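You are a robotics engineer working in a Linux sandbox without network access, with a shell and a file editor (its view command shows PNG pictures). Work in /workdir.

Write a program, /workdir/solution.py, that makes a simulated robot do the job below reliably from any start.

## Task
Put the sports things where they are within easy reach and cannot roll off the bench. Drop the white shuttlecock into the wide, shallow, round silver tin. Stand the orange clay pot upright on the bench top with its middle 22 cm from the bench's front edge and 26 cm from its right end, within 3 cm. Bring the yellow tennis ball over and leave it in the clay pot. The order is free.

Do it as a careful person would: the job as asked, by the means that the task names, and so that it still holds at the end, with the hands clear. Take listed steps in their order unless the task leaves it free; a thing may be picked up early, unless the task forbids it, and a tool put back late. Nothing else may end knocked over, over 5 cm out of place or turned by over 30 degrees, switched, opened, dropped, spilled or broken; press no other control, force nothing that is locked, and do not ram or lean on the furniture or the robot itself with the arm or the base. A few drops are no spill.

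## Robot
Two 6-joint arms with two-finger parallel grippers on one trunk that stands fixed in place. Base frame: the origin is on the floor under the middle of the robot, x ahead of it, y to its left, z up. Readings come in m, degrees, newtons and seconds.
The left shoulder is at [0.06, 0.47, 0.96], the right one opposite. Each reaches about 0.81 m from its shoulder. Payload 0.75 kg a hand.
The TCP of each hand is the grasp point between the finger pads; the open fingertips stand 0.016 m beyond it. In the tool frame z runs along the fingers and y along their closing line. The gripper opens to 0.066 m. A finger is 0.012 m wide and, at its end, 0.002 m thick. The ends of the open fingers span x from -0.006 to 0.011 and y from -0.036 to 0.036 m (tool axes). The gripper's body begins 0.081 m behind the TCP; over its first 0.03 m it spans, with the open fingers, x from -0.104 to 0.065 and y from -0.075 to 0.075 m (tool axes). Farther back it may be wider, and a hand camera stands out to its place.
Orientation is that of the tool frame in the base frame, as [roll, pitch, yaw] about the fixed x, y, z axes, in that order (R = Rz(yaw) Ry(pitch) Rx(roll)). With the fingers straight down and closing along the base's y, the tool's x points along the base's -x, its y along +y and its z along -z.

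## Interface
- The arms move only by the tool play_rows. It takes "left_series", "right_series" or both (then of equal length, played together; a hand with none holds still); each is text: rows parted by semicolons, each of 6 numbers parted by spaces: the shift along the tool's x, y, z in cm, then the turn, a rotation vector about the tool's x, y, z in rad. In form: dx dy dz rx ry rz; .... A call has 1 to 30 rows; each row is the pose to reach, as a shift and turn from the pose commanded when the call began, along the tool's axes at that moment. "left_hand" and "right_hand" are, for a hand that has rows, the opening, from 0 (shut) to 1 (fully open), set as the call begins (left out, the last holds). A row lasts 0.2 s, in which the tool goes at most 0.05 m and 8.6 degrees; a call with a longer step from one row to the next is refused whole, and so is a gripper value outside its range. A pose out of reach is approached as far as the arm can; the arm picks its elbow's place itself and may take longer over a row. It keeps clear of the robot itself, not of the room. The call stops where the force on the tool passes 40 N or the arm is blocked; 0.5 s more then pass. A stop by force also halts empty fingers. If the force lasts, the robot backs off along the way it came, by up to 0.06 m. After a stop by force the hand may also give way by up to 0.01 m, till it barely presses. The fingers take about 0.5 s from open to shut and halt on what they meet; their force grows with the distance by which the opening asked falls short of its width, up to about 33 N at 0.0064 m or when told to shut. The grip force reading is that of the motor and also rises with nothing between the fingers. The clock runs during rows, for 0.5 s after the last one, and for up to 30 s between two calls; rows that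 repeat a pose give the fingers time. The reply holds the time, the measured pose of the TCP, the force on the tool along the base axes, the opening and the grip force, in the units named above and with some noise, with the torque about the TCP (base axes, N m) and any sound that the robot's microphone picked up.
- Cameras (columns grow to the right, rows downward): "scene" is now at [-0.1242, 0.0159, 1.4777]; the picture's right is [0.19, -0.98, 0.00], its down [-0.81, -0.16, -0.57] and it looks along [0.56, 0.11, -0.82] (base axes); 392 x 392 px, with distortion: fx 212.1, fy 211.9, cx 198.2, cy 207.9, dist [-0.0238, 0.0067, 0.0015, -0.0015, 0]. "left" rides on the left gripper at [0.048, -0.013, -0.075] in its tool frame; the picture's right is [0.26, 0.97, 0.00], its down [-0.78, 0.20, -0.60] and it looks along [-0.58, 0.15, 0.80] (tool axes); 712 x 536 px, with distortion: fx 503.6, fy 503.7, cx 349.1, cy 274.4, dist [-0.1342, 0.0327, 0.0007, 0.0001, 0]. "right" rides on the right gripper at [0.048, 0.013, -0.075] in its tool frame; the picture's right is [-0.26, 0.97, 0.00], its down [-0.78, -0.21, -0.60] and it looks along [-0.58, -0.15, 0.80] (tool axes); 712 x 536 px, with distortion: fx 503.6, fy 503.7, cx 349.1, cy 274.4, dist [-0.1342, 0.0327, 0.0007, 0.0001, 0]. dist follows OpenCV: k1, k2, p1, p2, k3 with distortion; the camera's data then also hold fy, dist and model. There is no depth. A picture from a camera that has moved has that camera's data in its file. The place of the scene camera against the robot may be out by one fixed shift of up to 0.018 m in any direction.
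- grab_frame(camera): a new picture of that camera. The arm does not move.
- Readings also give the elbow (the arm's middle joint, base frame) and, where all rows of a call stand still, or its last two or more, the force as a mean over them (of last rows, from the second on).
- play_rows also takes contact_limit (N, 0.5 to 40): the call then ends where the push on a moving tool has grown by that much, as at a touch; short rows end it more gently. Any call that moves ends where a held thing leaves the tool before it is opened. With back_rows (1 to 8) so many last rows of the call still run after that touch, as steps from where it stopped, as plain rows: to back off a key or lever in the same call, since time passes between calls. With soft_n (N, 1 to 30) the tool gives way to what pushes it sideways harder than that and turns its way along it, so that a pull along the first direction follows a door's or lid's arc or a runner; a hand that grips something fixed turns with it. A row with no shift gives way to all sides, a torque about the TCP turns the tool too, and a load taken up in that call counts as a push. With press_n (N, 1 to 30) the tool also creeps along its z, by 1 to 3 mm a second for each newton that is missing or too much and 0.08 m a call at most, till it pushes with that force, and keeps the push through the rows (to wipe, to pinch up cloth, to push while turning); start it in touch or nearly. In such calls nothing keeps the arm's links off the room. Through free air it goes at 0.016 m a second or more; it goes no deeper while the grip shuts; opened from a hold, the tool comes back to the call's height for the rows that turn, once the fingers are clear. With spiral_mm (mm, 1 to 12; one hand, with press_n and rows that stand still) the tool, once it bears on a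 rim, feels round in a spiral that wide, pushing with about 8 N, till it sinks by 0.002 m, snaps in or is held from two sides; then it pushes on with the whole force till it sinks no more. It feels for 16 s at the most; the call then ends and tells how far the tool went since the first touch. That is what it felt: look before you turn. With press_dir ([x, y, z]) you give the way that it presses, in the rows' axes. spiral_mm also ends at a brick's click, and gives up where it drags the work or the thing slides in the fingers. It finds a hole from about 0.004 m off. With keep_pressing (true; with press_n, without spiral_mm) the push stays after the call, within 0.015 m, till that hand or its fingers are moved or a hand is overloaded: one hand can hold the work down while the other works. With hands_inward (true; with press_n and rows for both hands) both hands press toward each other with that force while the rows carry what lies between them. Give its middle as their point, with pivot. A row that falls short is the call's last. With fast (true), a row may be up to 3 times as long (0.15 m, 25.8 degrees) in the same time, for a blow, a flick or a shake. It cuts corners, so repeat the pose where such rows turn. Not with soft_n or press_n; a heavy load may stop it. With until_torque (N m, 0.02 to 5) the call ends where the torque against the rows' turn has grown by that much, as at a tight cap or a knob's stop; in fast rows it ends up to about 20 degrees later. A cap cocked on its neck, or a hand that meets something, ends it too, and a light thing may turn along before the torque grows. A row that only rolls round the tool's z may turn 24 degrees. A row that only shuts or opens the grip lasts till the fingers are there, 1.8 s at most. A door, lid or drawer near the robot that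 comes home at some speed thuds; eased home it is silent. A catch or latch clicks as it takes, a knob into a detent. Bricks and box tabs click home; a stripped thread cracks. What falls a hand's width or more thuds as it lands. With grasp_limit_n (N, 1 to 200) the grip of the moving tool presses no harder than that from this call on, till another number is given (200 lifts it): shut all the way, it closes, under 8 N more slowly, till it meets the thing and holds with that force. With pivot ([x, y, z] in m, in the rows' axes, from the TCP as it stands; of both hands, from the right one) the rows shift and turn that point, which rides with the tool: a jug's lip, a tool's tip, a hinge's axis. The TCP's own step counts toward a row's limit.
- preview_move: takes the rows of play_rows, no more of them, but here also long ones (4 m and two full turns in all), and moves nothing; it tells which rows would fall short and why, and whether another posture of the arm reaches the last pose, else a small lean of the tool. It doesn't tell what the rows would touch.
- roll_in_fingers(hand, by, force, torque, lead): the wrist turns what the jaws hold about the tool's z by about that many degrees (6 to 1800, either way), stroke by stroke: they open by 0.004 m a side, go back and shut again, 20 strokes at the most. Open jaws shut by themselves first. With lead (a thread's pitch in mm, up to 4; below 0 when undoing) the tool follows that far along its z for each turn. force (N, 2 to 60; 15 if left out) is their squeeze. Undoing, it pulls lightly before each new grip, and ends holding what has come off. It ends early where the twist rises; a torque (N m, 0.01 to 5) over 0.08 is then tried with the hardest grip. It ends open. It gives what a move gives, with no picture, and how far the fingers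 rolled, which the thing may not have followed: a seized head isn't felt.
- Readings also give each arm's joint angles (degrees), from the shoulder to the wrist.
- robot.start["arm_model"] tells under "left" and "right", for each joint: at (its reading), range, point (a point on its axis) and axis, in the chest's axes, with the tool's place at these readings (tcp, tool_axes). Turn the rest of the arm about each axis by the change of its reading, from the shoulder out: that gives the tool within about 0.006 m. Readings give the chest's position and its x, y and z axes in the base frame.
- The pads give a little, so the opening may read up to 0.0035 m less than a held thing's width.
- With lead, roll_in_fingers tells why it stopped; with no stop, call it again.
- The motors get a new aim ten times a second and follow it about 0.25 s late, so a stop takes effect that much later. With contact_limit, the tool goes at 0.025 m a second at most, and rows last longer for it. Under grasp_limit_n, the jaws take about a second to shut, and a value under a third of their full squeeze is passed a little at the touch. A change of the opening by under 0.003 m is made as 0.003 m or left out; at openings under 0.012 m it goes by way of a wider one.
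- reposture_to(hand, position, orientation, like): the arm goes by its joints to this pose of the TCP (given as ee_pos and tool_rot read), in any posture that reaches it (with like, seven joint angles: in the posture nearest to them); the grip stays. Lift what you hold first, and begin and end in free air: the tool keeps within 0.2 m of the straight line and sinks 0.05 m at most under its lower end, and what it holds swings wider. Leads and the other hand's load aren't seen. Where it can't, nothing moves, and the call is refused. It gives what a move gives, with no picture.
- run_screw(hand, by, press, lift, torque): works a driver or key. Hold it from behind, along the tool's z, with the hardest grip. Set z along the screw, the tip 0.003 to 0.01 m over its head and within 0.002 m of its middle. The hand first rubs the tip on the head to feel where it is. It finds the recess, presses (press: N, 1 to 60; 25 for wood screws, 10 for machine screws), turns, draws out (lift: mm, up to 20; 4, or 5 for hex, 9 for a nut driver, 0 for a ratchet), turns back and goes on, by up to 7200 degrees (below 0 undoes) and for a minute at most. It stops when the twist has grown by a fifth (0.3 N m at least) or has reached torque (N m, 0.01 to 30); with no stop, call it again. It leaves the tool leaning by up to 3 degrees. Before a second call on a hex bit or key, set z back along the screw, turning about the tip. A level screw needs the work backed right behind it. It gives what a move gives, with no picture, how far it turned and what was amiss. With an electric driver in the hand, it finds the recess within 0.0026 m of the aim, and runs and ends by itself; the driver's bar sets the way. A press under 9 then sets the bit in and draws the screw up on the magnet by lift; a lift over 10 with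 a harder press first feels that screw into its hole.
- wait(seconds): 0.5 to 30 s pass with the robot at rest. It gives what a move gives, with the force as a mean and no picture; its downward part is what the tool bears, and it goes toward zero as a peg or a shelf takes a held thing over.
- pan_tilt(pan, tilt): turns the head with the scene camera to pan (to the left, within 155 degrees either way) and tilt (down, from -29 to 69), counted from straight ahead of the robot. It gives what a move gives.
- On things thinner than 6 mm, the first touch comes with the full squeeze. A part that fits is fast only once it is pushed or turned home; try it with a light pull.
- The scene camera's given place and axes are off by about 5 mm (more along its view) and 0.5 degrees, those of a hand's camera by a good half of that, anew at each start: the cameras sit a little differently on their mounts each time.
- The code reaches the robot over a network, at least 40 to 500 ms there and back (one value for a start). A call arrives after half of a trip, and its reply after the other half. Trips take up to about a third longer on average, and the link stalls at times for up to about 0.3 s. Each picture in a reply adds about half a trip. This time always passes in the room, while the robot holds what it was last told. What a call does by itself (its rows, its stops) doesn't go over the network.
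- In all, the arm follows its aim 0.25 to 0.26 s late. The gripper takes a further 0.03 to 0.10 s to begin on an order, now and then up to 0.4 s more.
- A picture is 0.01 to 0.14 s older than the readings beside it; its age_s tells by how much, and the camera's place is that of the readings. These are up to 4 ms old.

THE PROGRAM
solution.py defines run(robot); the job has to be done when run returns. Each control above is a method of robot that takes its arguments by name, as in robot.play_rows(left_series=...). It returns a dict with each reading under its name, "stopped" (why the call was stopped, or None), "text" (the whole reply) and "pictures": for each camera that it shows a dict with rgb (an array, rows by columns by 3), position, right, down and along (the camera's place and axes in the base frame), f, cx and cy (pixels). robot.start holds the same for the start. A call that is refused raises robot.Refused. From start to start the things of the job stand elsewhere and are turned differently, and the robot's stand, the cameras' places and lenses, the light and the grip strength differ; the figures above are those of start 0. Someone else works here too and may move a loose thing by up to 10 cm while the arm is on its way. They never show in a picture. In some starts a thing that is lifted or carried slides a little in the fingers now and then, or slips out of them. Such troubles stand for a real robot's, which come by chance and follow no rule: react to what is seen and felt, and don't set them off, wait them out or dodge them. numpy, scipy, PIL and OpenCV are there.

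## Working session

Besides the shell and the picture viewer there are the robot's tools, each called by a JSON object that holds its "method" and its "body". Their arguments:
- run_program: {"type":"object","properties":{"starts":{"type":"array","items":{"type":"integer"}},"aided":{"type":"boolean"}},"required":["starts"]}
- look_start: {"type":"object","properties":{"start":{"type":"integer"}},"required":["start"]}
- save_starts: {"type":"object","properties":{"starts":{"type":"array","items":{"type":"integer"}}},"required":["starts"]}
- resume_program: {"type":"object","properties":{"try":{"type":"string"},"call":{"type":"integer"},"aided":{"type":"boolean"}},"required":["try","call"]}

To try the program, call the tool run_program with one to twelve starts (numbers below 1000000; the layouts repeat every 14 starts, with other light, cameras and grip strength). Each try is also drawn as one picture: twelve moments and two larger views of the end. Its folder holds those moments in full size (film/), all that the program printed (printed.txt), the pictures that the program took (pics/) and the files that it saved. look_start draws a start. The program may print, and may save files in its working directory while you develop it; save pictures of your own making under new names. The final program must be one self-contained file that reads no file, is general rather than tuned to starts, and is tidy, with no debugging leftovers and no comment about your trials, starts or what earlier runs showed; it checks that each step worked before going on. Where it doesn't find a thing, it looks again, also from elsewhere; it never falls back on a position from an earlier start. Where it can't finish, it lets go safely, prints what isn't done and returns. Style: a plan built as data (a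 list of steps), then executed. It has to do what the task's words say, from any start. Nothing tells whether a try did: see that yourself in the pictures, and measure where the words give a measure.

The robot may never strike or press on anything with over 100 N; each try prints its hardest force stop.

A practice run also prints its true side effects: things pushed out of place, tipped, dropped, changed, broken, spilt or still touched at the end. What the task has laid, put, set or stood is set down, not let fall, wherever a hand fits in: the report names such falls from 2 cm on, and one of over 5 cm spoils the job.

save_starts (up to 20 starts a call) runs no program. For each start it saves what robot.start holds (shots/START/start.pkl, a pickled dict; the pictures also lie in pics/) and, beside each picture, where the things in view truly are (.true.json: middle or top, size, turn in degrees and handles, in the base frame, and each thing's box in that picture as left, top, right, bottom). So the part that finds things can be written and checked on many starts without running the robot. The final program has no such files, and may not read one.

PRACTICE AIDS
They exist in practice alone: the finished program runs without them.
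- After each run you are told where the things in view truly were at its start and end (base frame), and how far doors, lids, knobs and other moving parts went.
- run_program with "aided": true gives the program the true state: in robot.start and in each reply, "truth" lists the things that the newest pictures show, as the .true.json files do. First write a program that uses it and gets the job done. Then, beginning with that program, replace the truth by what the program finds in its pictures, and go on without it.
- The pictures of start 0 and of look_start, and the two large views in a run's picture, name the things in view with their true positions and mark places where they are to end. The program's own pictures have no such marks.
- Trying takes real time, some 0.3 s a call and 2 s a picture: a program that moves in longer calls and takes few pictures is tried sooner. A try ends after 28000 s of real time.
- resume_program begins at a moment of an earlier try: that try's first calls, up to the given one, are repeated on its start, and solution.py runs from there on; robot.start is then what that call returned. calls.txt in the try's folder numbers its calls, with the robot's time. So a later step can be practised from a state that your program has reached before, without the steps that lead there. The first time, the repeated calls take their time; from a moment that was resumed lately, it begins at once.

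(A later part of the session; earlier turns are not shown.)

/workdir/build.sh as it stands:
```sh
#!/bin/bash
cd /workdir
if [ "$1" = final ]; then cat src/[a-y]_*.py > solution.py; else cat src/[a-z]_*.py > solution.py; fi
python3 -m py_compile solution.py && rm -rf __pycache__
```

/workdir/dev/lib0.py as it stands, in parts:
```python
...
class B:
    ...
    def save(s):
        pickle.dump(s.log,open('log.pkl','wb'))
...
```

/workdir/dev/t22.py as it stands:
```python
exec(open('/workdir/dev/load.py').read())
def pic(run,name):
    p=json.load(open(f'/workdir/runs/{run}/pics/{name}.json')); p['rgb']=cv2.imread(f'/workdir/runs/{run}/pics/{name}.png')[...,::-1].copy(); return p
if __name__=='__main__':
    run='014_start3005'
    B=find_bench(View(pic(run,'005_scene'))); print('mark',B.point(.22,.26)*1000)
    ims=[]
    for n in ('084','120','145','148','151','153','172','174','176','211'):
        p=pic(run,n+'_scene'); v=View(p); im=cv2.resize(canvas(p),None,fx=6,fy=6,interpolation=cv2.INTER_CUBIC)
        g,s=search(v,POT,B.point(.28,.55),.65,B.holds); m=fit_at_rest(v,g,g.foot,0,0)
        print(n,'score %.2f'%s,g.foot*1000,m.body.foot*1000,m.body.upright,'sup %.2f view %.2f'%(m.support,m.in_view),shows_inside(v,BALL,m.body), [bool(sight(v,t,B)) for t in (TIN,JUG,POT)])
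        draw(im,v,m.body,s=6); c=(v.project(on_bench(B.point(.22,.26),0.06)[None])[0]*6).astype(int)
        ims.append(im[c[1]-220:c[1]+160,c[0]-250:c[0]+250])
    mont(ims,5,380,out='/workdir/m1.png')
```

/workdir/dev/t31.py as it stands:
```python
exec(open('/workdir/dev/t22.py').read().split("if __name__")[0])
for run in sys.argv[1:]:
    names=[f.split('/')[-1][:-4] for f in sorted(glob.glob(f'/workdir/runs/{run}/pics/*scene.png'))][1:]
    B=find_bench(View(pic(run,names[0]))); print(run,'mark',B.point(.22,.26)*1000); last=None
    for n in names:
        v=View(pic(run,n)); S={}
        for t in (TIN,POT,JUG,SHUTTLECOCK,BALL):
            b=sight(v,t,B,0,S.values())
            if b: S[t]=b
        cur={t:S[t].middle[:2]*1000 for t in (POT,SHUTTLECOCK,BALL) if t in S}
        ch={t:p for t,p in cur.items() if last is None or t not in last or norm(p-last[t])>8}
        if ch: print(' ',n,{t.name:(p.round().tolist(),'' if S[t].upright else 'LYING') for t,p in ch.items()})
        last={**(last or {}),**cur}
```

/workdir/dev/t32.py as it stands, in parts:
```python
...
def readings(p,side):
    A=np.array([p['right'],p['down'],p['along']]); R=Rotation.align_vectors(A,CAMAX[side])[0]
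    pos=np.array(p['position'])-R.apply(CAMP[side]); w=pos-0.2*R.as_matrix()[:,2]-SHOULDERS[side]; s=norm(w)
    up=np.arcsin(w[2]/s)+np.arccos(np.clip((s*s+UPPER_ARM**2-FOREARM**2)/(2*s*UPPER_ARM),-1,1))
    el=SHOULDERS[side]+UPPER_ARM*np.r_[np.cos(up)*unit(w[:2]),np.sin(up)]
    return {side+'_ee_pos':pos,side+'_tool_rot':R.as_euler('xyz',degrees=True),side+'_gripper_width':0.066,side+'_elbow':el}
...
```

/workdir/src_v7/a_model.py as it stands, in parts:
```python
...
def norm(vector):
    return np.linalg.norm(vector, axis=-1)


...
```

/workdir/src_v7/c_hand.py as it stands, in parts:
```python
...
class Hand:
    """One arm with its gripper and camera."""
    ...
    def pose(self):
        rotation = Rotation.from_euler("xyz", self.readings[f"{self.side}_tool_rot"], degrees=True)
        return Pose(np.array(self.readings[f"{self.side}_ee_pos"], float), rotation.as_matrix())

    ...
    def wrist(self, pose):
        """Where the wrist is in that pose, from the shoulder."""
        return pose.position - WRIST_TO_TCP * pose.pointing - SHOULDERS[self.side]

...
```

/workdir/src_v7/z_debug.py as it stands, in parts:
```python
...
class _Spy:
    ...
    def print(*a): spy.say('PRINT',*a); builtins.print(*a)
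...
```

{"method": "run_program", "body": {"starts": [6000,6001,6002,6003,6004,6005,6006,6007,6008,6009,6010,6011]}}

```text
start 6000: the program ran to its end; ended at 211 s after 122 calls; force stops 0; side effects: none; picture: runs/025_start6000/film.png
truly, at the start (base frame, m): shuttlecock middle [0.26, 0.186, 0.902], turned 55.0 degrees; chain bath tin middle [0.543, 0.17, 0.89], turned 96.0 degrees; clay pot middle [0.46, -0.238, 0.907], turned 91.0 degrees; parts bench top top [0.43, 0.35, 0.86], turned -90.0 degrees; tennis ball middle [0.411, 0.147, 0.893], turned 85.0 degrees; oil measuring jug middle [0.519, -0.02, 0.925], turned -90.0 degrees; shop rag middle [0.47, 0.351, 0.861], its own corners [[0.339, 0.385, 0.861], [0.34, 0.383, 0.863], [0.575, 0.43, 0.863], [0.575, 0.432, 0.861]], 52% lying open; angles drawer middle [0.416, -0.02, 0.723], slid to 0.0 (shut 0.0, open 0.408)
truly, at the end (base frame, m): shuttlecock middle [0.549, 0.169, 0.906], turned 76.0 degrees; chain bath tin middle [0.543, 0.17, 0.89], turned 96.0 degrees; clay pot middle [0.409, -0.087, 0.907], turned 103.0 degrees; parts bench top top [0.43, 0.35, 0.86], turned -90.0 degrees; tennis ball middle [0.408, -0.088, 0.898], turned 82.0 degrees; empty soda can middle [0.31, 0.7, 0.921], turned -90.0 degrees; wax pad middle [0.288, 0.625, 0.874]; wax tin middle [0.29, 0.49, 0.873], turned -90.0 degrees; empty soda can middle [0.31, 0.8, 0.921], turned -90.0 degrees; shop rag middle [0.47, 0.351, 0.861], its own corners [[0.339, 0.385, 0.861], [0.34, 0.383, 0.863], [0.575, 0.43, 0.863], [0.575, 0.432, 0.861]], 52% lying open
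truly, parts that move: angles drawer slides from 0 (shut) to 408 (open) mm: 0 at the start, 0 to 0 on the way, 0 at the end; M12 x 16 drawer slides from 0 (shut) to 115 (open) mm: 0 at the start, 0 to 0 on the way, 0 at the end; M12 x 20 drawer slides from 0 (shut) to 115 (open) mm: 0 at the start, 0 to 0 on the way, 0 at the end; M10 x 16 drawer slides from 0 (shut) to 115 (open) mm: 0 at the start, 0 to 0 on the way, 0 at the end; M10 x 20 drawer slides from 0 (shut) to 115 (open) mm: 0 at the start, 0 to 0 on the way, 0 at the end; 32 mm bearing drawer slides from 0 (shut) to 115 (open) mm: 0 at the start, 0 to 0 on the way, 0 at the end; M12 x 25 drawer slides from 0 (shut) to 115 (open) mm: 0 at the start, 0 to 0 on the way, 0 at the end; M8 x 16 drawer slides from 0 (shut) to 115 (open) mm: 0 at the start, 0 to 0 on the way, 0 at the end
All done.

start 6001: the program ran to its end; ended at 256 s after 162 calls; force stops 1, the hardest at 40 N; side effects: none; picture: runs/025_start6001/film.png
truly, at the start (base frame, m): shuttlecock middle [0.417, 0.211, 0.902], turned 47.0 degrees; chain bath tin middle [0.555, 0.165, 0.89], turned -3.0 degrees; clay pot middle [0.615, -0.215, 0.907], turned -49.0 degrees; parts bench top top [0.43, 0.35, 0.86], turned -90.0 degrees; tennis ball middle [0.395, 0.102, 0.893], turned 1.0 degrees; oil measuring jug middle [0.54, 0.003, 0.925], turned -90.0 degrees; shop rag middle [0.47, 0.351, 0.861], its own corners [[0.339, 0.385, 0.861], [0.34, 0.383, 0.863], [0.575, 0.43, 0.863], [0.575, 0.432, 0.861]], 52% lying open
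truly, at the end (base frame, m): shuttlecock middle [0.558, 0.171, 0.906], turned 55.0 degrees; chain bath tin middle [0.555, 0.165, 0.89], turned -3.0 degrees; clay pot middle [0.405, -0.091, 0.907], turned -2.0 degrees; parts bench top top [0.43, 0.35, 0.86], turned -90.0 degrees; tennis ball middle [0.405, -0.092, 0.898], turned -14.0 degrees; empty soda can middle [0.31, 0.7, 0.921], turned -90.0 degrees; wax pad middle [0.288, 0.625, 0.874]; wax tin middle [0.29, 0.49, 0.873], turned -90.0 degrees; empty soda can middle [0.31, 0.8, 0.921], turned -90.0 degrees; shop rag middle [0.47, 0.351, 0.861], its own corners [[0.339, 0.385, 0.861], [0.34, 0.383, 0.863], [0.575, 0.43, 0.863], [0.575, 0.432, 0.861]], 52% lying open; drill press chuck guard middle [0.395, -0.807, 1.208], turned to 0.0 degrees (shut 0.0, open 100.0)
truly, parts that move: drill press chuck guard turns from 0 (shut) to 100 (open) degrees: 0 at the start, 0 to 0 on the way, 0 at the end; knobs drawer slides from 0 (shut) to 408 (open) mm: 0 at the start, 0 to 0 on the way, 0 at the end; angles drawer slides from 0 (shut) to 408 (open) mm: 0 at the start, 0 to 0 on the way, 0 at the end; M12 x 16 drawer slides from 0 (shut) to 115 (open) mm: 0 at the start, 0 to 0 on the way, 0 at the end; 32 mm bearing drawer slides from 0 (shut) to 115 (open) mm: 0 at the start, 0 to 0 on the way, 0 at the end; M10 x 16 drawer slides from 0 (shut) to 115 (open) mm: 0 at the start, 0 to 0 on the way, 0 at the end; M12 x 20 drawer slides from 0 (shut) to 115 (open) mm: 0 at the start, 0 to 0 on the way, 0 at the end; M10 x 20 drawer slides from 0 (shut) to 115 (open) mm: 0 at the start, 0 to 0 on the way, 0 at the end
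Setback: the clay pot is not where the hand came to take it
Setback: the right hand was stopped: stopped in row 6 (right hand): the force on the tool passed its limit at 40 N (the readings are from after the stop); the commanded pose is now the measured one
All done.

start 6002: the program ran to its end; ended at 266 s after 158 calls; force stops 0; side effects: none; picture: runs/025_start6002/film.png
truly, at the start (base frame, m): shuttlecock middle [0.296, 0.258, 0.902], turned -150.0 degrees; chain bath tin middle [0.549, 0.19, 0.89], turned -90.0 degrees; clay pot middle [0.618, -0.191, 0.907], turned 166.0 degrees; parts bench top top [0.43, 0.4, 0.86], turned -90.0 degrees; tennis ball middle [0.358, 0.117, 0.893], turned 141.0 degrees; oil measuring jug middle [0.569, 0.03, 0.925], turned -90.0 degrees; angles drawer middle [0.416, 0.03, 0.723], slid to 0.0 (shut 0.0, open 0.408)
truly, at the end (base frame, m): shuttlecock middle [0.565, 0.195, 0.906], turned -140.0 degrees; chain bath tin middle [0.549, 0.19, 0.89], turned -90.0 degrees; clay pot middle [0.412, -0.046, 0.907], turned -179.0 degrees; parts bench top top [0.43, 0.4, 0.86], turned -90.0 degrees; tennis ball middle [0.413, -0.045, 0.898], turned 120.0 degrees; wax tin middle [0.29, 0.54, 0.873], turned -90.0 degrees; wax pad middle [0.288, 0.675, 0.874]; empty soda can middle [0.31, 0.75, 0.921], turned -90.0 degrees; shop rag middle [0.47, 0.401, 0.861], its own corners [[0.339, 0.435, 0.861], [0.34, 0.433, 0.863], [0.575, 0.48, 0.863], [0.575, 0.482, 0.861]], 52% lying open; drill press chuck middle [0.46, -0.75, 1.135], turned to 0.0 degrees (shut 0.0, open 360.0)
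truly, parts that move: angles drawer slides from 0 (shut) to 408 (open) mm: 0 at the start, 0 to 0 on the way, 0 at the end; M12 x 16 drawer slides from 0 (shut) to 115 (open) mm: 0 at the start, 0 to 0 on the way, 0 at the end; M12 x 20 drawer slides from 0 (shut) to 115 (open) mm: 0 at the start, 0 to 0 on the way, 0 at the end; M10 x 16 drawer slides from 0 (shut) to 115 (open) mm: 0 at the start, 0 to 0 on the way, 0 at the end; M10 x 20 drawer slides from 0 (shut) to 115 (open) mm: 0 at the start, 0 to 0 on the way, 0 at the end; M12 x 25 drawer slides from 0 (shut) to 115 (open) mm: 0 at the start, 0 to 0 on the way, 0 at the end; 32 mm bearing drawer slides from 0 (shut) to 115 (open) mm: 0 at the start, 0 to 0 on the way, 0 at the end; M10 x 25 drawer slides from 0 (shut) to 115 (open) mm: 0 at the start, 0 to 0 on the way, 0 at the end
All done.

start 6003: the program ran to its end; ended at 191 s after 119 calls; force stops 0; side effects: none; picture: runs/025_start6003/film.png
truly, at the start (base frame, m): shuttlecock middle [0.393, 0.105, 0.902], turned 149.0 degrees; chain bath tin middle [0.52, 0.116, 0.89], turned -90.0 degrees; clay pot middle [0.617, -0.253, 0.907], turned -50.0 degrees; parts bench top top [0.43, 0.3, 0.86], turned -90.0 degrees; tennis ball middle [0.422, -0.007, 0.893], turned -91.0 degrees; oil measuring jug middle [0.54, -0.044, 0.925], turned -90.0 degrees; shop rag middle [0.47, 0.301, 0.861], its own corners [[0.339, 0.335, 0.861], [0.34, 0.333, 0.863], [0.575, 0.38, 0.863], [0.575, 0.382, 0.861]], 52% lying open; angles drawer middle [0.416, -0.07, 0.723], slid to 0.0 (shut 0.0, open 0.408)
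truly, at the end (base frame, m): shuttlecock middle [0.525, 0.115, 0.906], turned 161.0 degrees; chain bath tin middle [0.52, 0.116, 0.89], turned -90.0 degrees; clay pot middle [0.402, -0.148, 0.907], turned -30.0 degrees; parts bench top top [0.43, 0.3, 0.86], turned -90.0 degrees; tennis ball middle [0.403, -0.149, 0.898], turned -98.0 degrees; empty soda can middle [0.31, 0.65, 0.921], turned -90.0 degrees; wax pad middle [0.288, 0.575, 0.874]; wax tin middle [0.29, 0.44, 0.873], turned -90.0 degrees; empty soda can middle [0.31, 0.75, 0.921], turned -90.0 degrees
truly, parts that move: angles drawer slides from 0 (shut) to 408 (open) mm: 0 at the start, 0 to 0 on the way, 0 at the end; M12 x 16 drawer slides from 0 (shut) to 115 (open) mm: 0 at the start, 0 to 0 on the way, 0 at the end; M12 x 20 drawer slides from 0 (shut) to 115 (open) mm: 0 at the start, 0 to 0 on the way, 0 at the end; M10 x 16 drawer slides from 0 (shut) to 115 (open) mm: 0 at the start, 0 to 0 on the way, 0 at the end; M10 x 20 drawer slides from 0 (shut) to 115 (open) mm: 0 at the start, 0 to 0 on the way, 0 at the end; 32 mm bearing drawer slides from 0 (shut) to 115 (open) mm: 0 at the start, 0 to 0 on the way, 0 at the end; M12 x 25 drawer slides from 0 (shut) to 115 (open) mm: 0 at the start, 0 to 0 on the way, 0 at the end; M8 x 16 drawer slides from 0 (shut) to 115 (open) mm: 0 at the start, 0 to 0 on the way, 0 at the end
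Setback: the shuttlecock is not where the hand came to take it
All done.

start 6004: the program ran to its end; ended at 251 s after 129 calls; force stops 0; side effects: none; picture: runs/025_start6004/film.png
truly, at the start (base frame, m): shuttlecock middle [0.386, 0.212, 0.902], turned -28.0 degrees; chain bath tin middle [0.557, 0.206, 0.89], turned 0.0 degrees; clay pot middle [0.511, -0.175, 0.907], turned -91.0 degrees; parts bench top top [0.43, 0.4, 0.86], turned -90.0 degrees; tennis ball middle [0.28, 0.105, 0.893], turned -20.0 degrees; oil measuring jug middle [0.54, 0.064, 0.925], turned -90.0 degrees
truly, at the end (base frame, m): shuttlecock middle [0.565, 0.209, 0.906], turned -8.0 degrees; chain bath tin middle [0.557, 0.206, 0.89], turned 0.0 degrees; clay pot middle [0.415, -0.043, 0.907], turned -79.0 degrees; parts bench top top [0.43, 0.4, 0.86], turned -90.0 degrees; tennis ball middle [0.416, -0.042, 0.898], turned -39.0 degrees; wax tin middle [0.29, 0.54, 0.873], turned -90.0 degrees; wax pad middle [0.288, 0.675, 0.874]; empty soda can middle [0.31, 0.75, 0.921], turned -90.0 degrees; shop rag middle [0.47, 0.401, 0.861], its own corners [[0.339, 0.435, 0.861], [0.34, 0.433, 0.863], [0.575, 0.48, 0.863], [0.575, 0.482, 0.861]], 52% lying open
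truly, parts that move: drill press chuck guard turns from 0 (shut) to 100 (open) degrees: 0 at the start, 0 to 0 on the way, 0 at the end; drill press chuck turns from 0 (shut) to 360 (open) degrees: 0 at the start, 0 to 0 on the way, 0 at the end; angles drawer slides from 0 (shut) to 408 (open) mm: 0 at the start, 0 to 0 on the way, 0 at the end; M12 x 16 drawer slides from 0 (shut) to 115 (open) mm: 0 at the start, 0 to 0 on the way, 0 at the end; M12 x 20 drawer slides from 0 (shut) to 115 (open) mm: 0 at the start, 0 to 0 on the way, 0 at the end; M10 x 16 drawer slides from 0 (shut) to 115 (open) mm: 0 at the start, 0 to 0 on the way, 0 at the end; M10 x 20 drawer slides from 0 (shut) to 115 (open) mm: 0 at the start, 0 to 0 on the way, 0 at the end; M12 x 25 drawer slides from 0 (shut) to 115 (open) mm: 0 at the start, 0 to 0 on the way, 0 at the end
Setback: the shuttlecock is not where the hand came to take it
All done.

start 6005: the program ran to its end; ended at 215 s after 113 calls; force stops 0; side effects: none; picture: runs/025_start6005/film.png
truly, at the start (base frame, m): shuttlecock middle [0.335, 0.114, 0.902], turned -49.0 degrees; chain bath tin middle [0.483, 0.182, 0.89], turned 91.0 degrees; clay pot middle [0.609, -0.183, 0.907], turned 142.0 degrees; parts bench top top [0.43, 0.35, 0.86], turned -90.0 degrees; tennis ball middle [0.462, 0.048, 0.893], turned 43.0 degrees; oil measuring jug middle [0.566, -0.02, 0.925], turned -90.0 degrees; shop rag middle [0.47, 0.351, 0.861], its own corners [[0.339, 0.385, 0.861], [0.34, 0.383, 0.863], [0.575, 0.43, 0.863], [0.575, 0.432, 0.861]], 52% lying open
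truly, at the end (base frame, m): shuttlecock middle [0.493, 0.18, 0.906], turned -30.0 degrees; chain bath tin middle [0.483, 0.182, 0.89], turned 91.0 degrees; clay pot middle [0.407, -0.091, 0.907], turned 158.0 degrees; parts bench top top [0.43, 0.35, 0.86], turned -90.0 degrees; tennis ball middle [0.408, -0.09, 0.898], turned 39.0 degrees; empty soda can middle [0.31, 0.7, 0.921], turned -90.0 degrees; wax tin middle [0.29, 0.49, 0.873], turned -90.0 degrees; wax pad middle [0.288, 0.625, 0.874]; empty soda can middle [0.31, 0.8, 0.921], turned -90.0 degrees; shop rag middle [0.47, 0.351, 0.861], its own corners [[0.339, 0.385, 0.861], [0.34, 0.383, 0.863], [0.575, 0.43, 0.863], [0.575, 0.432, 0.861]], 52% lying open
truly, parts that move: angles drawer slides from 0 (shut) to 408 (open) mm: 0 at the start, 0 to 0 on the way, 0 at the end; M12 x 20 drawer slides from 0 (shut) to 115 (open) mm: 0 at the start, 0 to 0 on the way, 0 at the end; M12 x 16 drawer slides from 0 (shut) to 115 (open) mm: 0 at the start, 0 to 0 on the way, 0 at the end; M10 x 20 drawer slides from 0 (shut) to 115 (open) mm: 0 at the start, 0 to 0 on the way, 0 at the end; M12 x 25 drawer slides from 0 (shut) to 115 (open) mm: 0 at the start, 0 to 0 on the way, 0 at the end; M10 x 16 drawer slides from 0 (shut) to 115 (open) mm: 0 at the start, 0 to 0 on the way, 0 at the end; M10 x 25 drawer slides from 0 (shut) to 115 (open) mm: 0 at the start, 0 to 0 on the way, 0 at the end; 32 mm bearing drawer slides from 0 (shut) to 115 (open) mm: 0 at the start, 0 to 0 on the way, 0 at the end
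All done.

start 6006: the program ran to its end; ended at 213 s after 141 calls; force stops 0; side effects: none; picture: runs/025_start6006/film.png
truly, at the start (base frame, m): shuttlecock middle [0.287, 0.352, 0.902], turned -88.0 degrees; chain bath tin middle [0.461, 0.232, 0.89], turned -81.0 degrees; clay pot middle [0.567, -0.125, 0.907], turned -60.0 degrees; parts bench top top [0.43, 0.4, 0.86], turned -90.0 degrees; tennis ball middle [0.374, 0.1, 0.893], turned 85.0 degrees; drill press chuck middle [0.46, -0.75, 1.135], turned to 0.0 degrees (shut 0.0, open 360.0); oil measuring jug middle [0.54, 0.062, 0.925], turned -90.0 degrees; shop rag middle [0.47, 0.401, 0.861], its own corners [[0.339, 0.435, 0.861], [0.34, 0.433, 0.863], [0.575, 0.48, 0.863], [0.575, 0.482, 0.861]], 52% lying open; wax tin middle [0.29, 0.54, 0.873], turned -90.0 degrees
truly, at the end (base frame, m): shuttlecock middle [0.467, 0.228, 0.906], turned -107.0 degrees; chain bath tin middle [0.461, 0.232, 0.89], turned -80.0 degrees; clay pot middle [0.415, -0.038, 0.907], turned -43.0 degrees; parts bench top top [0.43, 0.4, 0.86], turned -90.0 degrees; tennis ball middle [0.416, -0.039, 0.898], turned 109.0 degrees; wax tin middle [0.29, 0.54, 0.873], turned -90.0 degrees; wax pad middle [0.288, 0.675, 0.874]; empty soda can middle [0.31, 0.75, 0.921], turned -90.0 degrees; drill press chuck guard middle [0.395, -0.757, 1.208], turned to 0.0 degrees (shut 0.0, open 100.0); shop rag middle [0.47, 0.401, 0.861], its own corners [[0.339, 0.435, 0.861], [0.34, 0.433, 0.863], [0.575, 0.48, 0.863], [0.575, 0.482, 0.861]], 52% lying open; drill press chuck middle [0.46, -0.75, 1.135], turned to 0.0 degrees (shut 0.0, open 360.0)
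truly, parts that move: drill press chuck turns from 0 (shut) to 360 (open) degrees: 0 at the start, 0 to 0 on the way, 0 at the end; knobs drawer slides from 0 (shut) to 408 (open) mm: 0 at the start, 0 to 0 on the way, 0 at the end; angles drawer slides from 0 (shut) to 408 (open) mm: 0 at the start, 0 to 0 on the way, 0 at the end; shims drawer slides from 0 (shut) to 408 (open) mm: 0 at the start, 0 to 0 on the way, 0 at the end; 32 mm bearing drawer slides from 0 (shut) to 115 (open) mm: 0 at the start, 0 to 0 on the way, 0 at the end; M12 x 16 drawer slides from 0 (shut) to 115 (open) mm: 0 at the start, 0 to 0 on the way, 0 at the end; M10 x 16 drawer slides from 0 (shut) to 115 (open) mm: 0 at the start, 0 to 0 on the way, 0 at the end; M12 x 20 drawer slides from 0 (shut) to 115 (open) mm: 0 at the start, 0 to 0 on the way, 0 at the end
Setback: the shuttlecock is not where the hand came to take it
All done.

start 6007: the program ran to its end; ended at 176 s after 119 calls; force stops 0; side effects: none; picture: runs/025_start6007/film.png
truly, at the start (base frame, m): shuttlecock middle [0.303, 0.165, 0.902], turned -111.0 degrees; chain bath tin middle [0.523, 0.162, 0.89], turned 124.0 degrees; clay pot middle [0.56, -0.148, 0.907], turned 0.0 degrees; parts bench top top [0.43, 0.35, 0.86], turned -90.0 degrees; tennis ball middle [0.303, -0.002, 0.893], turned -6.0 degrees; oil measuring jug middle [0.523, -0.02, 0.925], turned -90.0 degrees; shop rag middle [0.47, 0.351, 0.861], its own corners [[0.339, 0.385, 0.861], [0.34, 0.383, 0.863], [0.575, 0.43, 0.863], [0.575, 0.432, 0.861]], 52% lying open
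truly, at the end (base frame, m): shuttlecock middle [0.532, 0.159, 0.906], turned -94.0 degrees; chain bath tin middle [0.523, 0.162, 0.89], turned 124.0 degrees; clay pot middle [0.4, -0.092, 0.907], turned 20.0 degrees; parts bench top top [0.43, 0.35, 0.86], turned -90.0 degrees; tennis ball middle [0.4, -0.094, 0.898], turned -56.0 degrees; empty soda can middle [0.31, 0.7, 0.921], turned -90.0 degrees; wax tin middle [0.29, 0.49, 0.873], turned -90.0 degrees; wax pad middle [0.288, 0.625, 0.874]; empty soda can middle [0.31, 0.8, 0.921], turned -90.0 degrees; shop rag middle [0.47, 0.351, 0.861], its own corners [[0.339, 0.385, 0.861], [0.34, 0.383, 0.863], [0.575, 0.43, 0.863], [0.575, 0.432, 0.861]], 52% lying open
truly, parts that move: angles drawer slides from 0 (shut) to 408 (open) mm: 0 at the start, 0 to 0 on the way, 0 at the end; M12 x 20 drawer slides from 0 (shut) to 115 (open) mm: 0 at the start, 0 to 0 on the way, 0 at the end; M12 x 16 drawer slides from 0 (shut) to 115 (open) mm: 0 at the start, 0 to 0 on the way, 0 at the end; M10 x 20 drawer slides from 0 (shut) to 115 (open) mm: 0 at the start, 0 to 0 on the way, 0 at the end; M10 x 16 drawer slides from 0 (shut) to 115 (open) mm: 0 at the start, 0 to 0 on the way, 0 at the end; M12 x 25 drawer slides from 0 (shut) to 115 (open) mm: 0 at the start, 0 to 0 on the way, 0 at the end; M10 x 25 drawer slides from 0 (shut) to 115 (open) mm: 0 at the start, 0 to 0 on the way, 0 at the end; M8 x 20 drawer slides from 0 (shut) to 115 (open) mm: 0 at the start, 0 to 0 on the way, 0 at the end
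All done.

start 6008: the program ran to its end; ended at 201 s after 128 calls; force stops 0; side effects: none; picture: runs/025_start6008/film.png
truly, at the start (base frame, m): shuttlecock middle [0.421, 0.158, 0.902], turned -71.0 degrees; chain bath tin middle [0.549, 0.13, 0.89], turned 88.0 degrees; clay pot middle [0.553, -0.257, 0.907], turned 172.0 degrees; parts bench top top [0.43, 0.3, 0.86], turned -90.0 degrees; tennis ball middle [0.341, 0.056, 0.893], turned -94.0 degrees; oil measuring jug middle [0.54, -0.049, 0.925], turned -90.0 degrees; shop rag middle [0.47, 0.301, 0.861], its own corners [[0.339, 0.335, 0.861], [0.34, 0.333, 0.863], [0.575, 0.38, 0.863], [0.575, 0.382, 0.861]], 52% lying open; wax tin middle [0.29, 0.44, 0.873], turned -90.0 degrees
truly, at the end (base frame, m): shuttlecock middle [0.564, 0.126, 0.906], turned -47.0 degrees; chain bath tin middle [0.549, 0.13, 0.89], turned 88.0 degrees; clay pot middle [0.418, -0.14, 0.907], turned -169.0 degrees; parts bench top top [0.43, 0.3, 0.86], turned -90.0 degrees; tennis ball middle [0.418, -0.14, 0.898], turned -110.0 degrees; empty soda can middle [0.31, 0.65, 0.921], turned -90.0 degrees; wax pad middle [0.288, 0.575, 0.874]; wax tin middle [0.29, 0.44, 0.873], turned -90.0 degrees; empty soda can middle [0.31, 0.75, 0.921], turned -90.0 degrees
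truly, parts that move: angles drawer slides from 0 (shut) to 408 (open) mm: 0 at the start, 0 to 0 on the way, 0 at the end; knobs drawer slides from 0 (shut) to 408 (open) mm: 0 at the start, 0 to 0 on the way, 0 at the end; M12 x 16 drawer slides from 0 (shut) to 115 (open) mm: 0 at the start, 0 to 0 on the way, 0 at the end; 32 mm bearing drawer slides from 0 (shut) to 115 (open) mm: 0 at the start, 0 to 0 on the way, 0 at the end; M10 x 16 drawer slides from 0 (shut) to 115 (open) mm: 0 at the start, 0 to 0 on the way, 0 at the end; M16 washer drawer slides from 0 (shut) to 115 (open) mm: 0 at the start, 0 to 0 on the way, 0 at the end; M12 x 20 drawer slides from 0 (shut) to 115 (open) mm: 0 at the start, 0 to 0 on the way, 0 at the end; M10 x 20 drawer slides from 0 (shut) to 115 (open) mm: 0 at the start, 0 to 0 on the way, 0 at the end
Setback: the shuttlecock is not where the hand came to take it
All done.

start 6009: the program ran to its end; ended at 236 s after 146 calls; force stops 0; side effects: none; picture: runs/025_start6009/film.png
truly, at the start (base frame, m): shuttlecock middle [0.317, 0.15, 0.902], turned 18.0 degrees; chain bath tin middle [0.537, 0.112, 0.89], turned -119.0 degrees; clay pot middle [0.491, -0.316, 0.907], turned -93.0 degrees; parts bench top top [0.43, 0.3, 0.86], turned -90.0 degrees; tennis ball middle [0.374, 0.007, 0.893], turned 20.0 degrees; oil measuring jug middle [0.54, -0.042, 0.925], turned -90.0 degrees; shop rag middle [0.47, 0.301, 0.861], its own corners [[0.339, 0.335, 0.861], [0.34, 0.333, 0.863], [0.575, 0.38, 0.863], [0.575, 0.382, 0.861]], 52% lying open; wax tin middle [0.29, 0.44, 0.873], turned -90.0 degrees
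truly, at the end (base frame, m): shuttlecock middle [0.544, 0.107, 0.906], turned 30.0 degrees; chain bath tin middle [0.537, 0.112, 0.89], turned -119.0 degrees; clay pot middle [0.412, -0.142, 0.907], turned -82.0 degrees; parts bench top top [0.43, 0.3, 0.86], turned -90.0 degrees; tennis ball middle [0.413, -0.142, 0.898], turned -13.0 degrees; empty soda can middle [0.31, 0.65, 0.921], turned -90.0 degrees; wax pad middle [0.288, 0.575, 0.874]; wax tin middle [0.29, 0.44, 0.873], turned -90.0 degrees; empty soda can middle [0.31, 0.75, 0.921], turned -90.0 degrees
truly, parts that move: angles drawer slides from 0 (shut) to 408 (open) mm: 0 at the start, 0 to 0 on the way, 0 at the end; M12 x 16 drawer slides from 0 (shut) to 115 (open) mm: 0 at the start, 0 to 0 on the way, 0 at the end; M12 x 20 drawer slides from 0 (shut) to 115 (open) mm: 0 at the start, 0 to 0 on the way, 0 at the end; M10 x 16 drawer slides from 0 (shut) to 115 (open) mm: 0 at the start, 0 to 0 on the way, 0 at the end; M10 x 20 drawer slides from 0 (shut) to 115 (open) mm: 0 at the start, 0 to 0 on the way, 0 at the end; M12 x 25 drawer slides from 0 (shut) to 115 (open) mm: 0 at the start, 0 to 0 on the way, 0 at the end; 32 mm bearing drawer slides from 0 (shut) to 115 (open) mm: 0 at the start, 0 to 0 on the way, 0 at the end; M10 x 25 drawer slides from 0 (shut) to 115 (open) mm: 0 at the start, 0 to 0 on the way, 0 at the end
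All done.

start 6010: the program ran to its end; ended at 178 s after 118 calls; force stops 0; side effects: none; picture: runs/025_start6010/film.png
truly, at the start (base frame, m): shuttlecock middle [0.377, 0.187, 0.902], turned 56.0 degrees; chain bath tin middle [0.519, 0.241, 0.89], turned 175.0 degrees; clay pot middle [0.533, -0.141, 0.907], turned -77.0 degrees; parts bench top top [0.43, 0.4, 0.86], turned -90.0 degrees; tennis ball middle [0.348, 0.079, 0.893], turned 89.0 degrees; oil measuring jug middle [0.57, 0.03, 0.925], turned -90.0 degrees; angles drawer middle [0.416, 0.03, 0.723], slid to 0.0 (shut 0.0, open 0.408); shop rag middle [0.47, 0.401, 0.861], its own corners [[0.339, 0.435, 0.861], [0.34, 0.433, 0.863], [0.575, 0.48, 0.863], [0.575, 0.482, 0.861]], 52% lying open
truly, at the end (base frame, m): shuttlecock middle [0.519, 0.242, 0.906], turned 70.0 degrees; chain bath tin middle [0.519, 0.241, 0.89], turned 175.0 degrees; clay pot middle [0.417, -0.039, 0.907], turned -61.0 degrees; parts bench top top [0.43, 0.4, 0.86], turned -90.0 degrees; tennis ball middle [0.418, -0.037, 0.898], turned 106.0 degrees; wax tin middle [0.29, 0.54, 0.873], turned -90.0 degrees; wax pad middle [0.288, 0.675, 0.874]; empty soda can middle [0.31, 0.75, 0.921], turned -90.0 degrees; empty soda can middle [0.31, 0.85, 0.921], turned -90.0 degrees; drill press chuck guard middle [0.395, -0.757, 1.208], turned to 0.0 degrees (shut 0.0, open 100.0); shop rag middle [0.47, 0.401, 0.861], its own corners [[0.339, 0.435, 0.861], [0.34, 0.433, 0.863], [0.575, 0.48, 0.863], [0.575, 0.482, 0.861]], 52% lying open; drill press chuck middle [0.46, -0.75, 1.135], turned to 0.0 degrees (shut 0.0, open 360.0)
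truly, parts that move: angles drawer slides from 0 (shut) to 408 (open) mm: 0 at the start, 0 to 0 on the way, 0 at the end; drill press chuck guard turns from 0 (shut) to 100 (open) degrees: 0 at the start, 0 to 0 on the way, 0 at the end; drill press chuck turns from 0 (shut) to 360 (open) degrees: 0 at the start, 0 to 0 on the way, 0 at the end; drill press switch turns from 0 (shut) to 50 (open) degrees: -0 at the start, -0 to -0 on the way, -0 at the end; drill press quill slides from 0 (shut) to 80 (open) mm: -0 at the start, -0 to -0 on the way, -0 at the end; M12 x 16 drawer slides from 0 (shut) to 115 (open) mm: 0 at the start, 0 to 0 on the way, 0 at the end; M12 x 20 drawer slides from 0 (shut) to 115 (open) mm: 0 at the start, 0 to 0 on the way, 0 at the end; M10 x 20 drawer slides from 0 (shut) to 115 (open) mm: 0 at the start, 0 to 0 on the way, 0 at the end
All done.

start 6011: the program ran to its end; ended at 204 s after 136 calls; force stops 0; side effects: none; picture: runs/025_start6011/film.png
truly, at the start (base frame, m): shuttlecock middle [0.385, 0.114, 0.902], turned 49.0 degrees; chain bath tin middle [0.52, 0.127, 0.89], turned -90.0 degrees; clay pot middle [0.599, -0.262, 0.907], turned -78.0 degrees; parts bench top top [0.43, 0.3, 0.86], turned -90.0 degrees; tennis ball middle [0.39, 0.002, 0.893], turned -24.0 degrees; oil measuring jug middle [0.54, -0.033, 0.925], turned -90.0 degrees; shop rag middle [0.47, 0.301, 0.861], its own corners [[0.339, 0.335, 0.861], [0.34, 0.333, 0.863], [0.575, 0.38, 0.863], [0.575, 0.382, 0.861]], 52% lying open; angles drawer middle [0.416, -0.07, 0.723], slid to 0.0 (shut 0.0, open 0.408)
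truly, at the end (base frame, m): shuttlecock middle [0.527, 0.125, 0.906], turned 59.0 degrees; chain bath tin middle [0.52, 0.127, 0.89], turned -90.0 degrees; clay pot middle [0.407, -0.142, 0.907], turned -59.0 degrees; parts bench top top [0.43, 0.3, 0.86], turned -90.0 degrees; tennis ball middle [0.407, -0.14, 0.898], turned -35.0 degrees; empty soda can middle [0.31, 0.65, 0.921], turned -90.0 degrees; wax pad middle [0.288, 0.575, 0.874]; wax tin middle [0.29, 0.44, 0.873], turned -90.0 degrees; empty soda can middle [0.31, 0.75, 0.921], turned -90.0 degrees
truly, parts that move: angles drawer slides from 0 (shut) to 408 (open) mm: 0 at the start, 0 to 0 on the way, 0 at the end; M12 x 16 drawer slides from 0 (shut) to 115 (open) mm: 0 at the start, 0 to 0 on the way, 0 at the end; M12 x 20 drawer slides from 0 (shut) to 115 (open) mm: 0 at the start, 0 to 0 on the way, 0 at the end; M10 x 16 drawer slides from 0 (shut) to 115 (open) mm: 0 at the start, 0 to 0 on the way, 0 at the end; M10 x 20 drawer slides from 0 (shut) to 115 (open) mm: 0 at the start, 0 to 0 on the way, 0 at the end; M12 x 25 drawer slides from 0 (shut) to 115 (open) mm: 0 at the start, 0 to 0 on the way, 0 at the end; 32 mm bearing drawer slides from 0 (shut) to 115 (open) mm: 0 at the start, 0 to 0 on the way, 0 at the end; M8 x 16 drawer slides from 0 (shut) to 115 (open) mm: 0 at the start, 0 to 0 on the way, 0 at the end
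Setback: the shuttlecock is not where the hand came to take it
All done.
```

```bash
cd /workdir && ls runs/025_start6001/pics | grep png | tr '\n' ' '; echo; cat runs/025_start6001/calls.txt | sed -n 50,150p | tr '\n' ';'; echo; python3 dev/t31.py 025_start6001; ls runs/025_start6001/film
```

```text
000_left.png 000_right.png 000_scene.png 005_scene.png 008_left.png 009_scene.png 011_left.png 012_scene.png 014_left.png 015_scene.png 021_left.png 029_scene.png 030_left.png 049_scene.png 051_right.png 052_scene.png 055_right.png 065_scene.png 067_right.png 068_scene.png 072_right.png 073_scene.png 075_right.png 076_scene.png 084_right.png 102_scene.png 104_right.png 105_scene.png 107_right.png 108_scene.png 111_right.png 112_scene.png 117_right.png 125_right.png 138_scene.png 140_right.png 141_scene.png 143_right.png 144_scene.png 146_right.png 147_scene.png 149_right.png 150_scene.png 152_right.png 153_scene.png 160_right.png 169_scene.png 171_right.png 173_right.png 185_scene.png 
50 86.3 s play_rows;51 88.1 s play_rows;52 91.8 s play_rows;53 92.0 s grab_frame;54 96.5 s play_rows;55 96.7 s grab_frame;56 97.7 s grab_frame;57 102.2 s play_rows;58 103.2 s play_rows;59 103.3 s grab_frame;60 103.8 s grab_frame;61 106.7 s play_rows;62 106.8 s grab_frame;63 107.2 s grab_frame;64 109.3 s play_rows;65 111.5 s play_rows;66 113.2 s play_rows;67 115.5 s play_rows;68 117.5 s play_rows;69 118.5 s play_rows;70 118.7 s grab_frame;71 120.2 s play_rows;72 121.7 s play_rows;73 123.1 s play_rows;74 124.5 s play_rows;75 125.5 s play_rows;76 126.6 s play_rows;77 127.6 s play_rows;78 130.0 s play_rows;79 132.7 s play_rows;80 134.7 s play_rows;81 136.5 s play_rows;82 138.6 s play_rows;83 141.9 s play_rows;84 142.0 s grab_frame;85 146.8 s play_rows;86 146.9 s grab_frame;87 147.8 s grab_frame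;88 150.5 s play_rows;89 150.6 s grab_frame;90 151.1 s grab_frame;91 153.5 s play_rows;92 154.7 s play_rows;93 154.8 s grab_frame;94 155.3 s grab_frame;95 157.2 s play_rows;96 159.5 s play_rows;97 161.7 s play_rows;98 163.1 s play_rows;99 163.2 s grab_frame;100 165.3 s play_rows;101 167.3 s play_rows;102 169.2 s play_rows;103 170.2 s play_rows;104 171.2 s play_rows;105 172.3 s play_rows;106 172.4 s grab_frame;107 173.9 s play_rows;108 175.4 s play_rows;109 176.4 s play_rows;110 177.4 s play_rows;111 179.5 s play_rows;112 182.1 s play_rows;113 183.9 s play_rows;114 185.8 s play_rows;115 187.8 s play_rows;116 191.5 s play_rows;117 191.6 s grab_frame;118 197.3 s play_rows;119 197.4 s grab_frame;120 198.1 s grab_frame;121 201.7 s play_rows;122 201.9 s grab_frame;123 202.6 s grab_frame;124 204.4 s play_rows;125 204.5 s grab_frame;126 205.1 s grab_frame;127 207.1 s play_rows;128 207.2 s grab_frame;129 207.9 s grab_frame;130 209.3 s play_rows;131 209.4 s grab_frame;132 210.0 s grab_frame;133 211.8 s play_rows;134 212.8 s play_rows;135 215.0 s play_rows;136 217.3 s play_rows;137 219.3 s play_rows;138 220.8 s play_rows;139 220.9 s grab_frame;140 222.9 s play_rows;141 224.8 s play_rows;142 226.4 s play_rows;143 228.1 s play_rows;144 229.7 s play_rows;145 230.8 s play_rows;146 231.8 s play_rows;147 231.9 s grab_frame;148 234.5 s play_rows;149 234.6 s grab_frame;150 236.6 s play_rows;
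025_start6001 mark [421.  -96.2]
  005_scene {'clay pot': ([639.0, -219.0], ''), 'shuttlecock': ([430.0, 215.0], ''), 'tennis ball': ([410.0, 104.0], '')}
  065_scene {'clay pot': ([717.0, -273.0], '')}
  102_scene {'clay pot': ([544.0, -259.0], '')}
  105_scene {'shuttlecock': ([727.0, -361.0], 'LYING')}
  138_scene {'clay pot': ([419.0, -93.0], '')}
  147_scene {'shuttlecock': ([575.0, 199.0], 'LYING')}
  150_scene {'clay pot': ([399.0, -72.0], 'LYING')}
  169_scene {'clay pot': ([416.0, -92.0], ''), 'tennis ball': ([568.0, -134.0], '')}
00_0s.png
01_15s.png
02_40s.png
03_59s.png
04_80s.png
05_98s.png
06_120s.png
07_142s.png
08_165s.png
09_198s.png
10_223s.png
11_256s.png
```

View /workdir/runs/025_start6001/film.png

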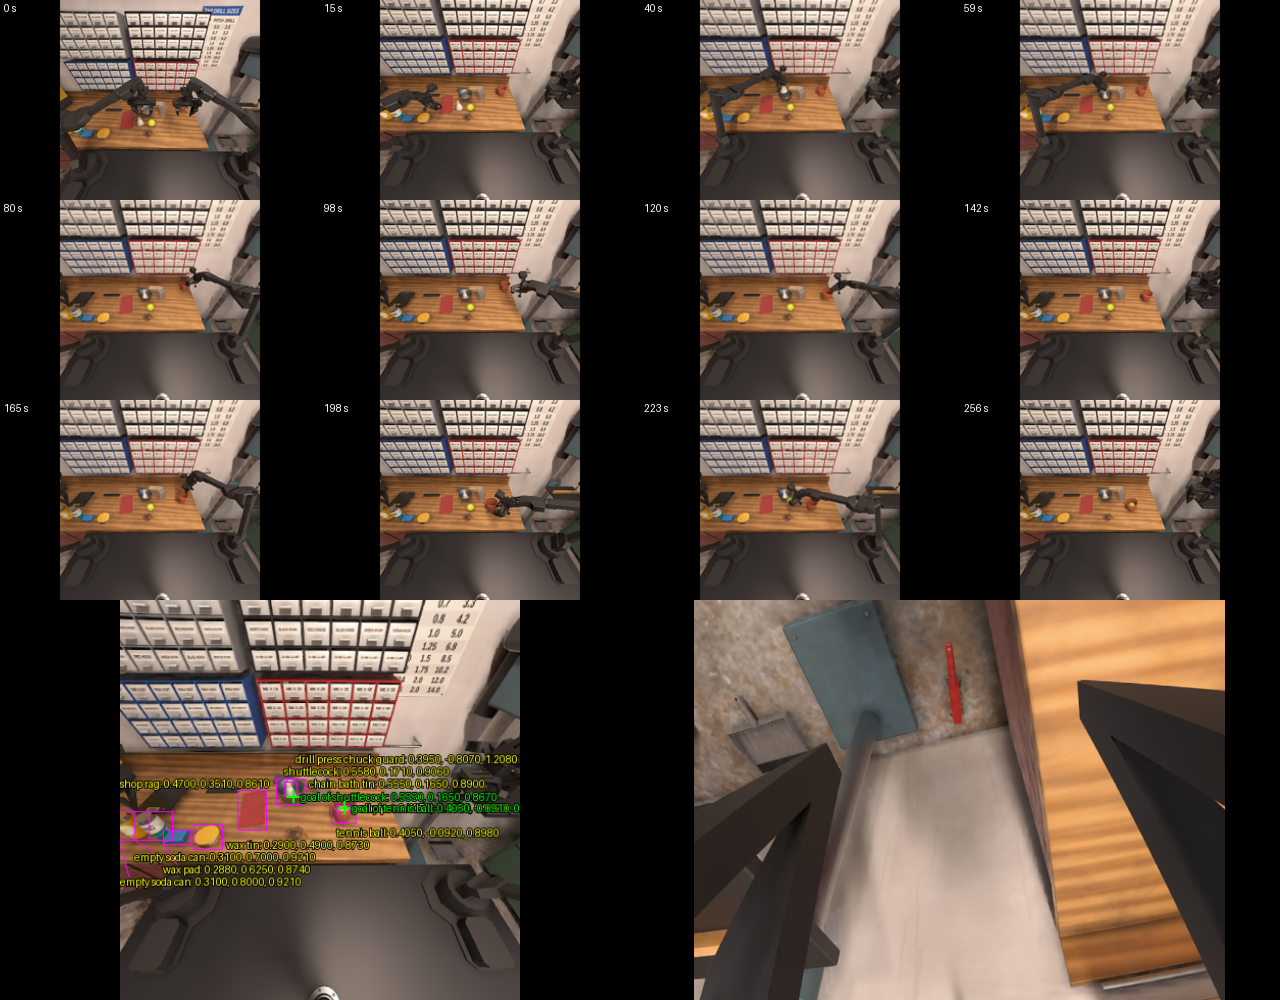

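```bash
cd /workdir && python3 - <<'E'
from PIL import Image, ImageDraw
run='runs/025_start6001'
fs=['pics/065_scene','pics/073_scene','pics/076_scene','pics/075_right','pics/084_right','film/06_120s']
o=Image.new('RGB',(600*3,500*2))
for i,f in enumerate(fs):
    im=Image.open(f'{run}/{f}.png').convert('RGB')
    if 'right' not in f:
        s=im.size[0]/392; im=im.crop([int(x*s) for x in (180,110,360,260)])
    im=im.resize((600,500),Image.LANCZOS); ImageDraw.Draw(im).text((5,5),f,fill=(255,0,0)); o.paste(im,(600*(i%3),500*(i//3)))
o.save('m1.png')
E
python3 - <<'E'
exec(open('/workdir/dev/t32.py').read().split("if __name__=='__main__':\n    run=")[0])
np.set_printoptions(precision=3)
for n in ('067','072','075','084','104'):
    r=readings(pic('025_start6001',n+'_right'),'right'); h=Hand(None,'right',r); print(n,h.pose.position,r['right_tool_rot'],'span %.3f'%norm(h.wrist(h.pose)))
E
```

```text
067 [ 0.434 -0.285  1.05 ] [-179.844   40.352 -178.217] span 0.389
072 [ 0.649 -0.334  0.994] [-179.886   39.492 -177.99 ] span 0.516
075 [ 0.678 -0.326  0.977] [ 179.902   39.89  -178.081] span 0.537
084 [ 0.541 -0.301  0.987] [-179.971   39.785 -155.086] span 0.423
104 [ 0.44  -0.294  1.053] [ 179.893   10.609 -155.468] span 0.480
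```

View /workdir/m1.png

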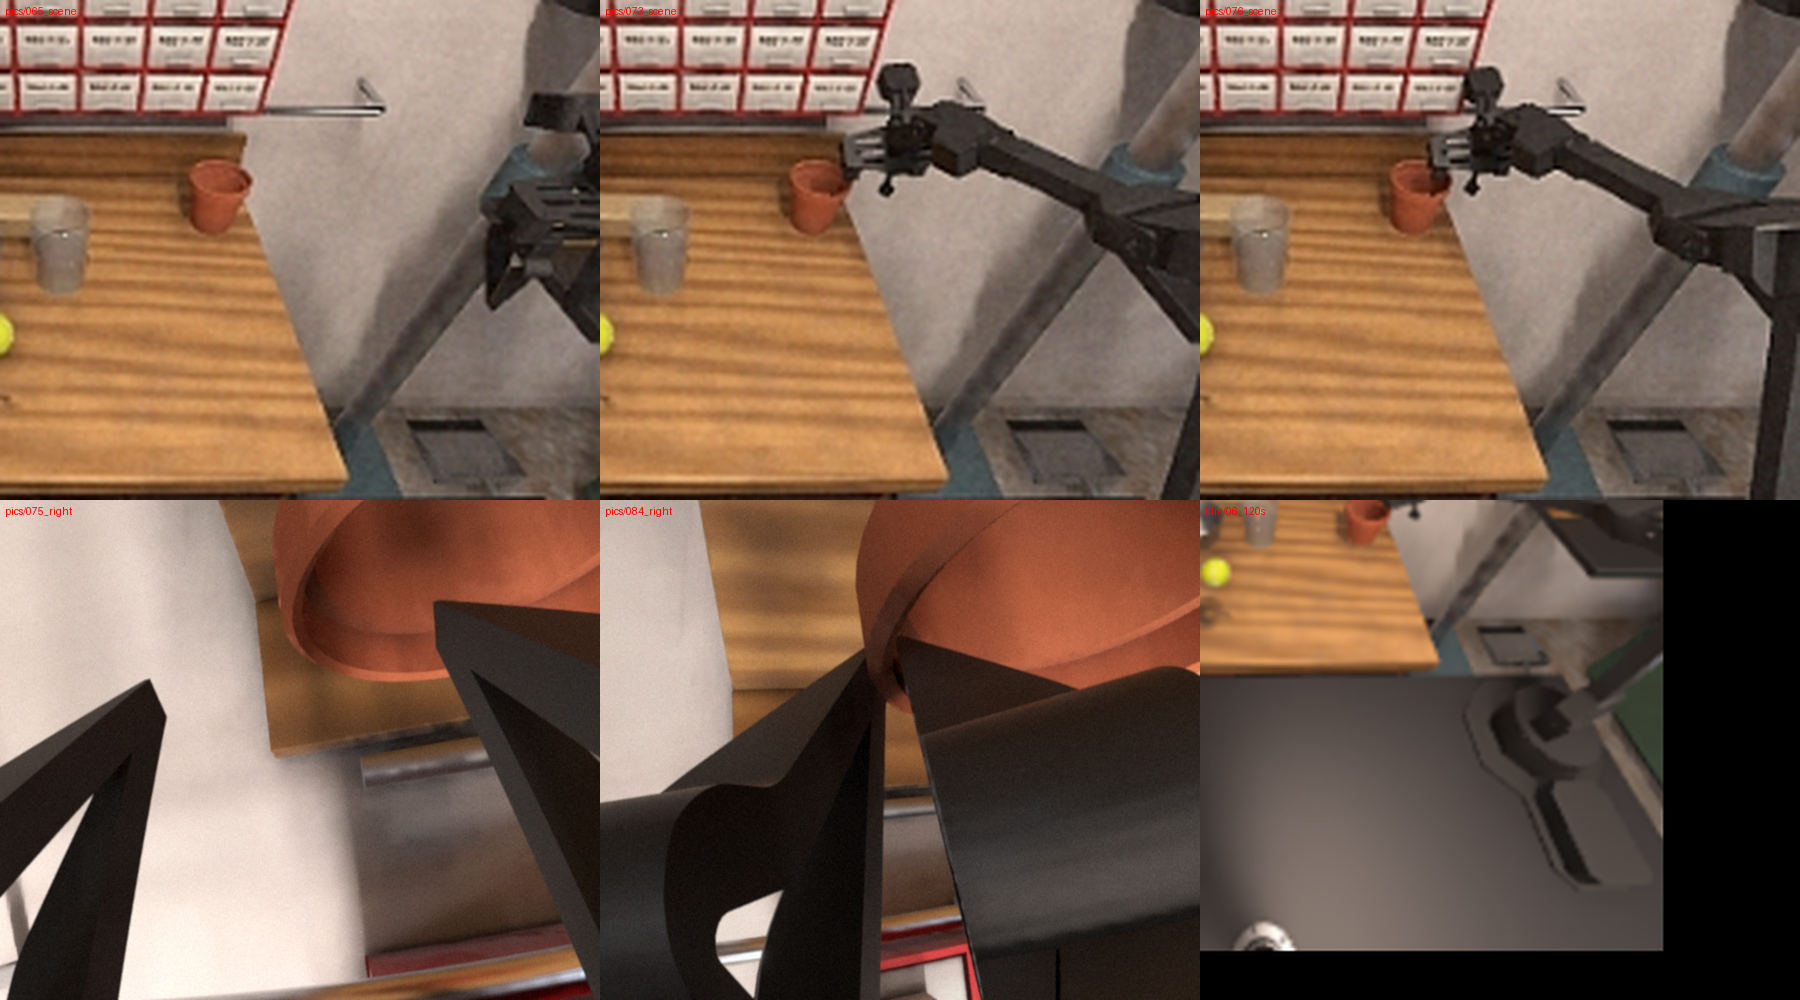

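```bash
cd /workdir && ./build.sh && wc -l solution.py
```

```text
1150 solution.py
```

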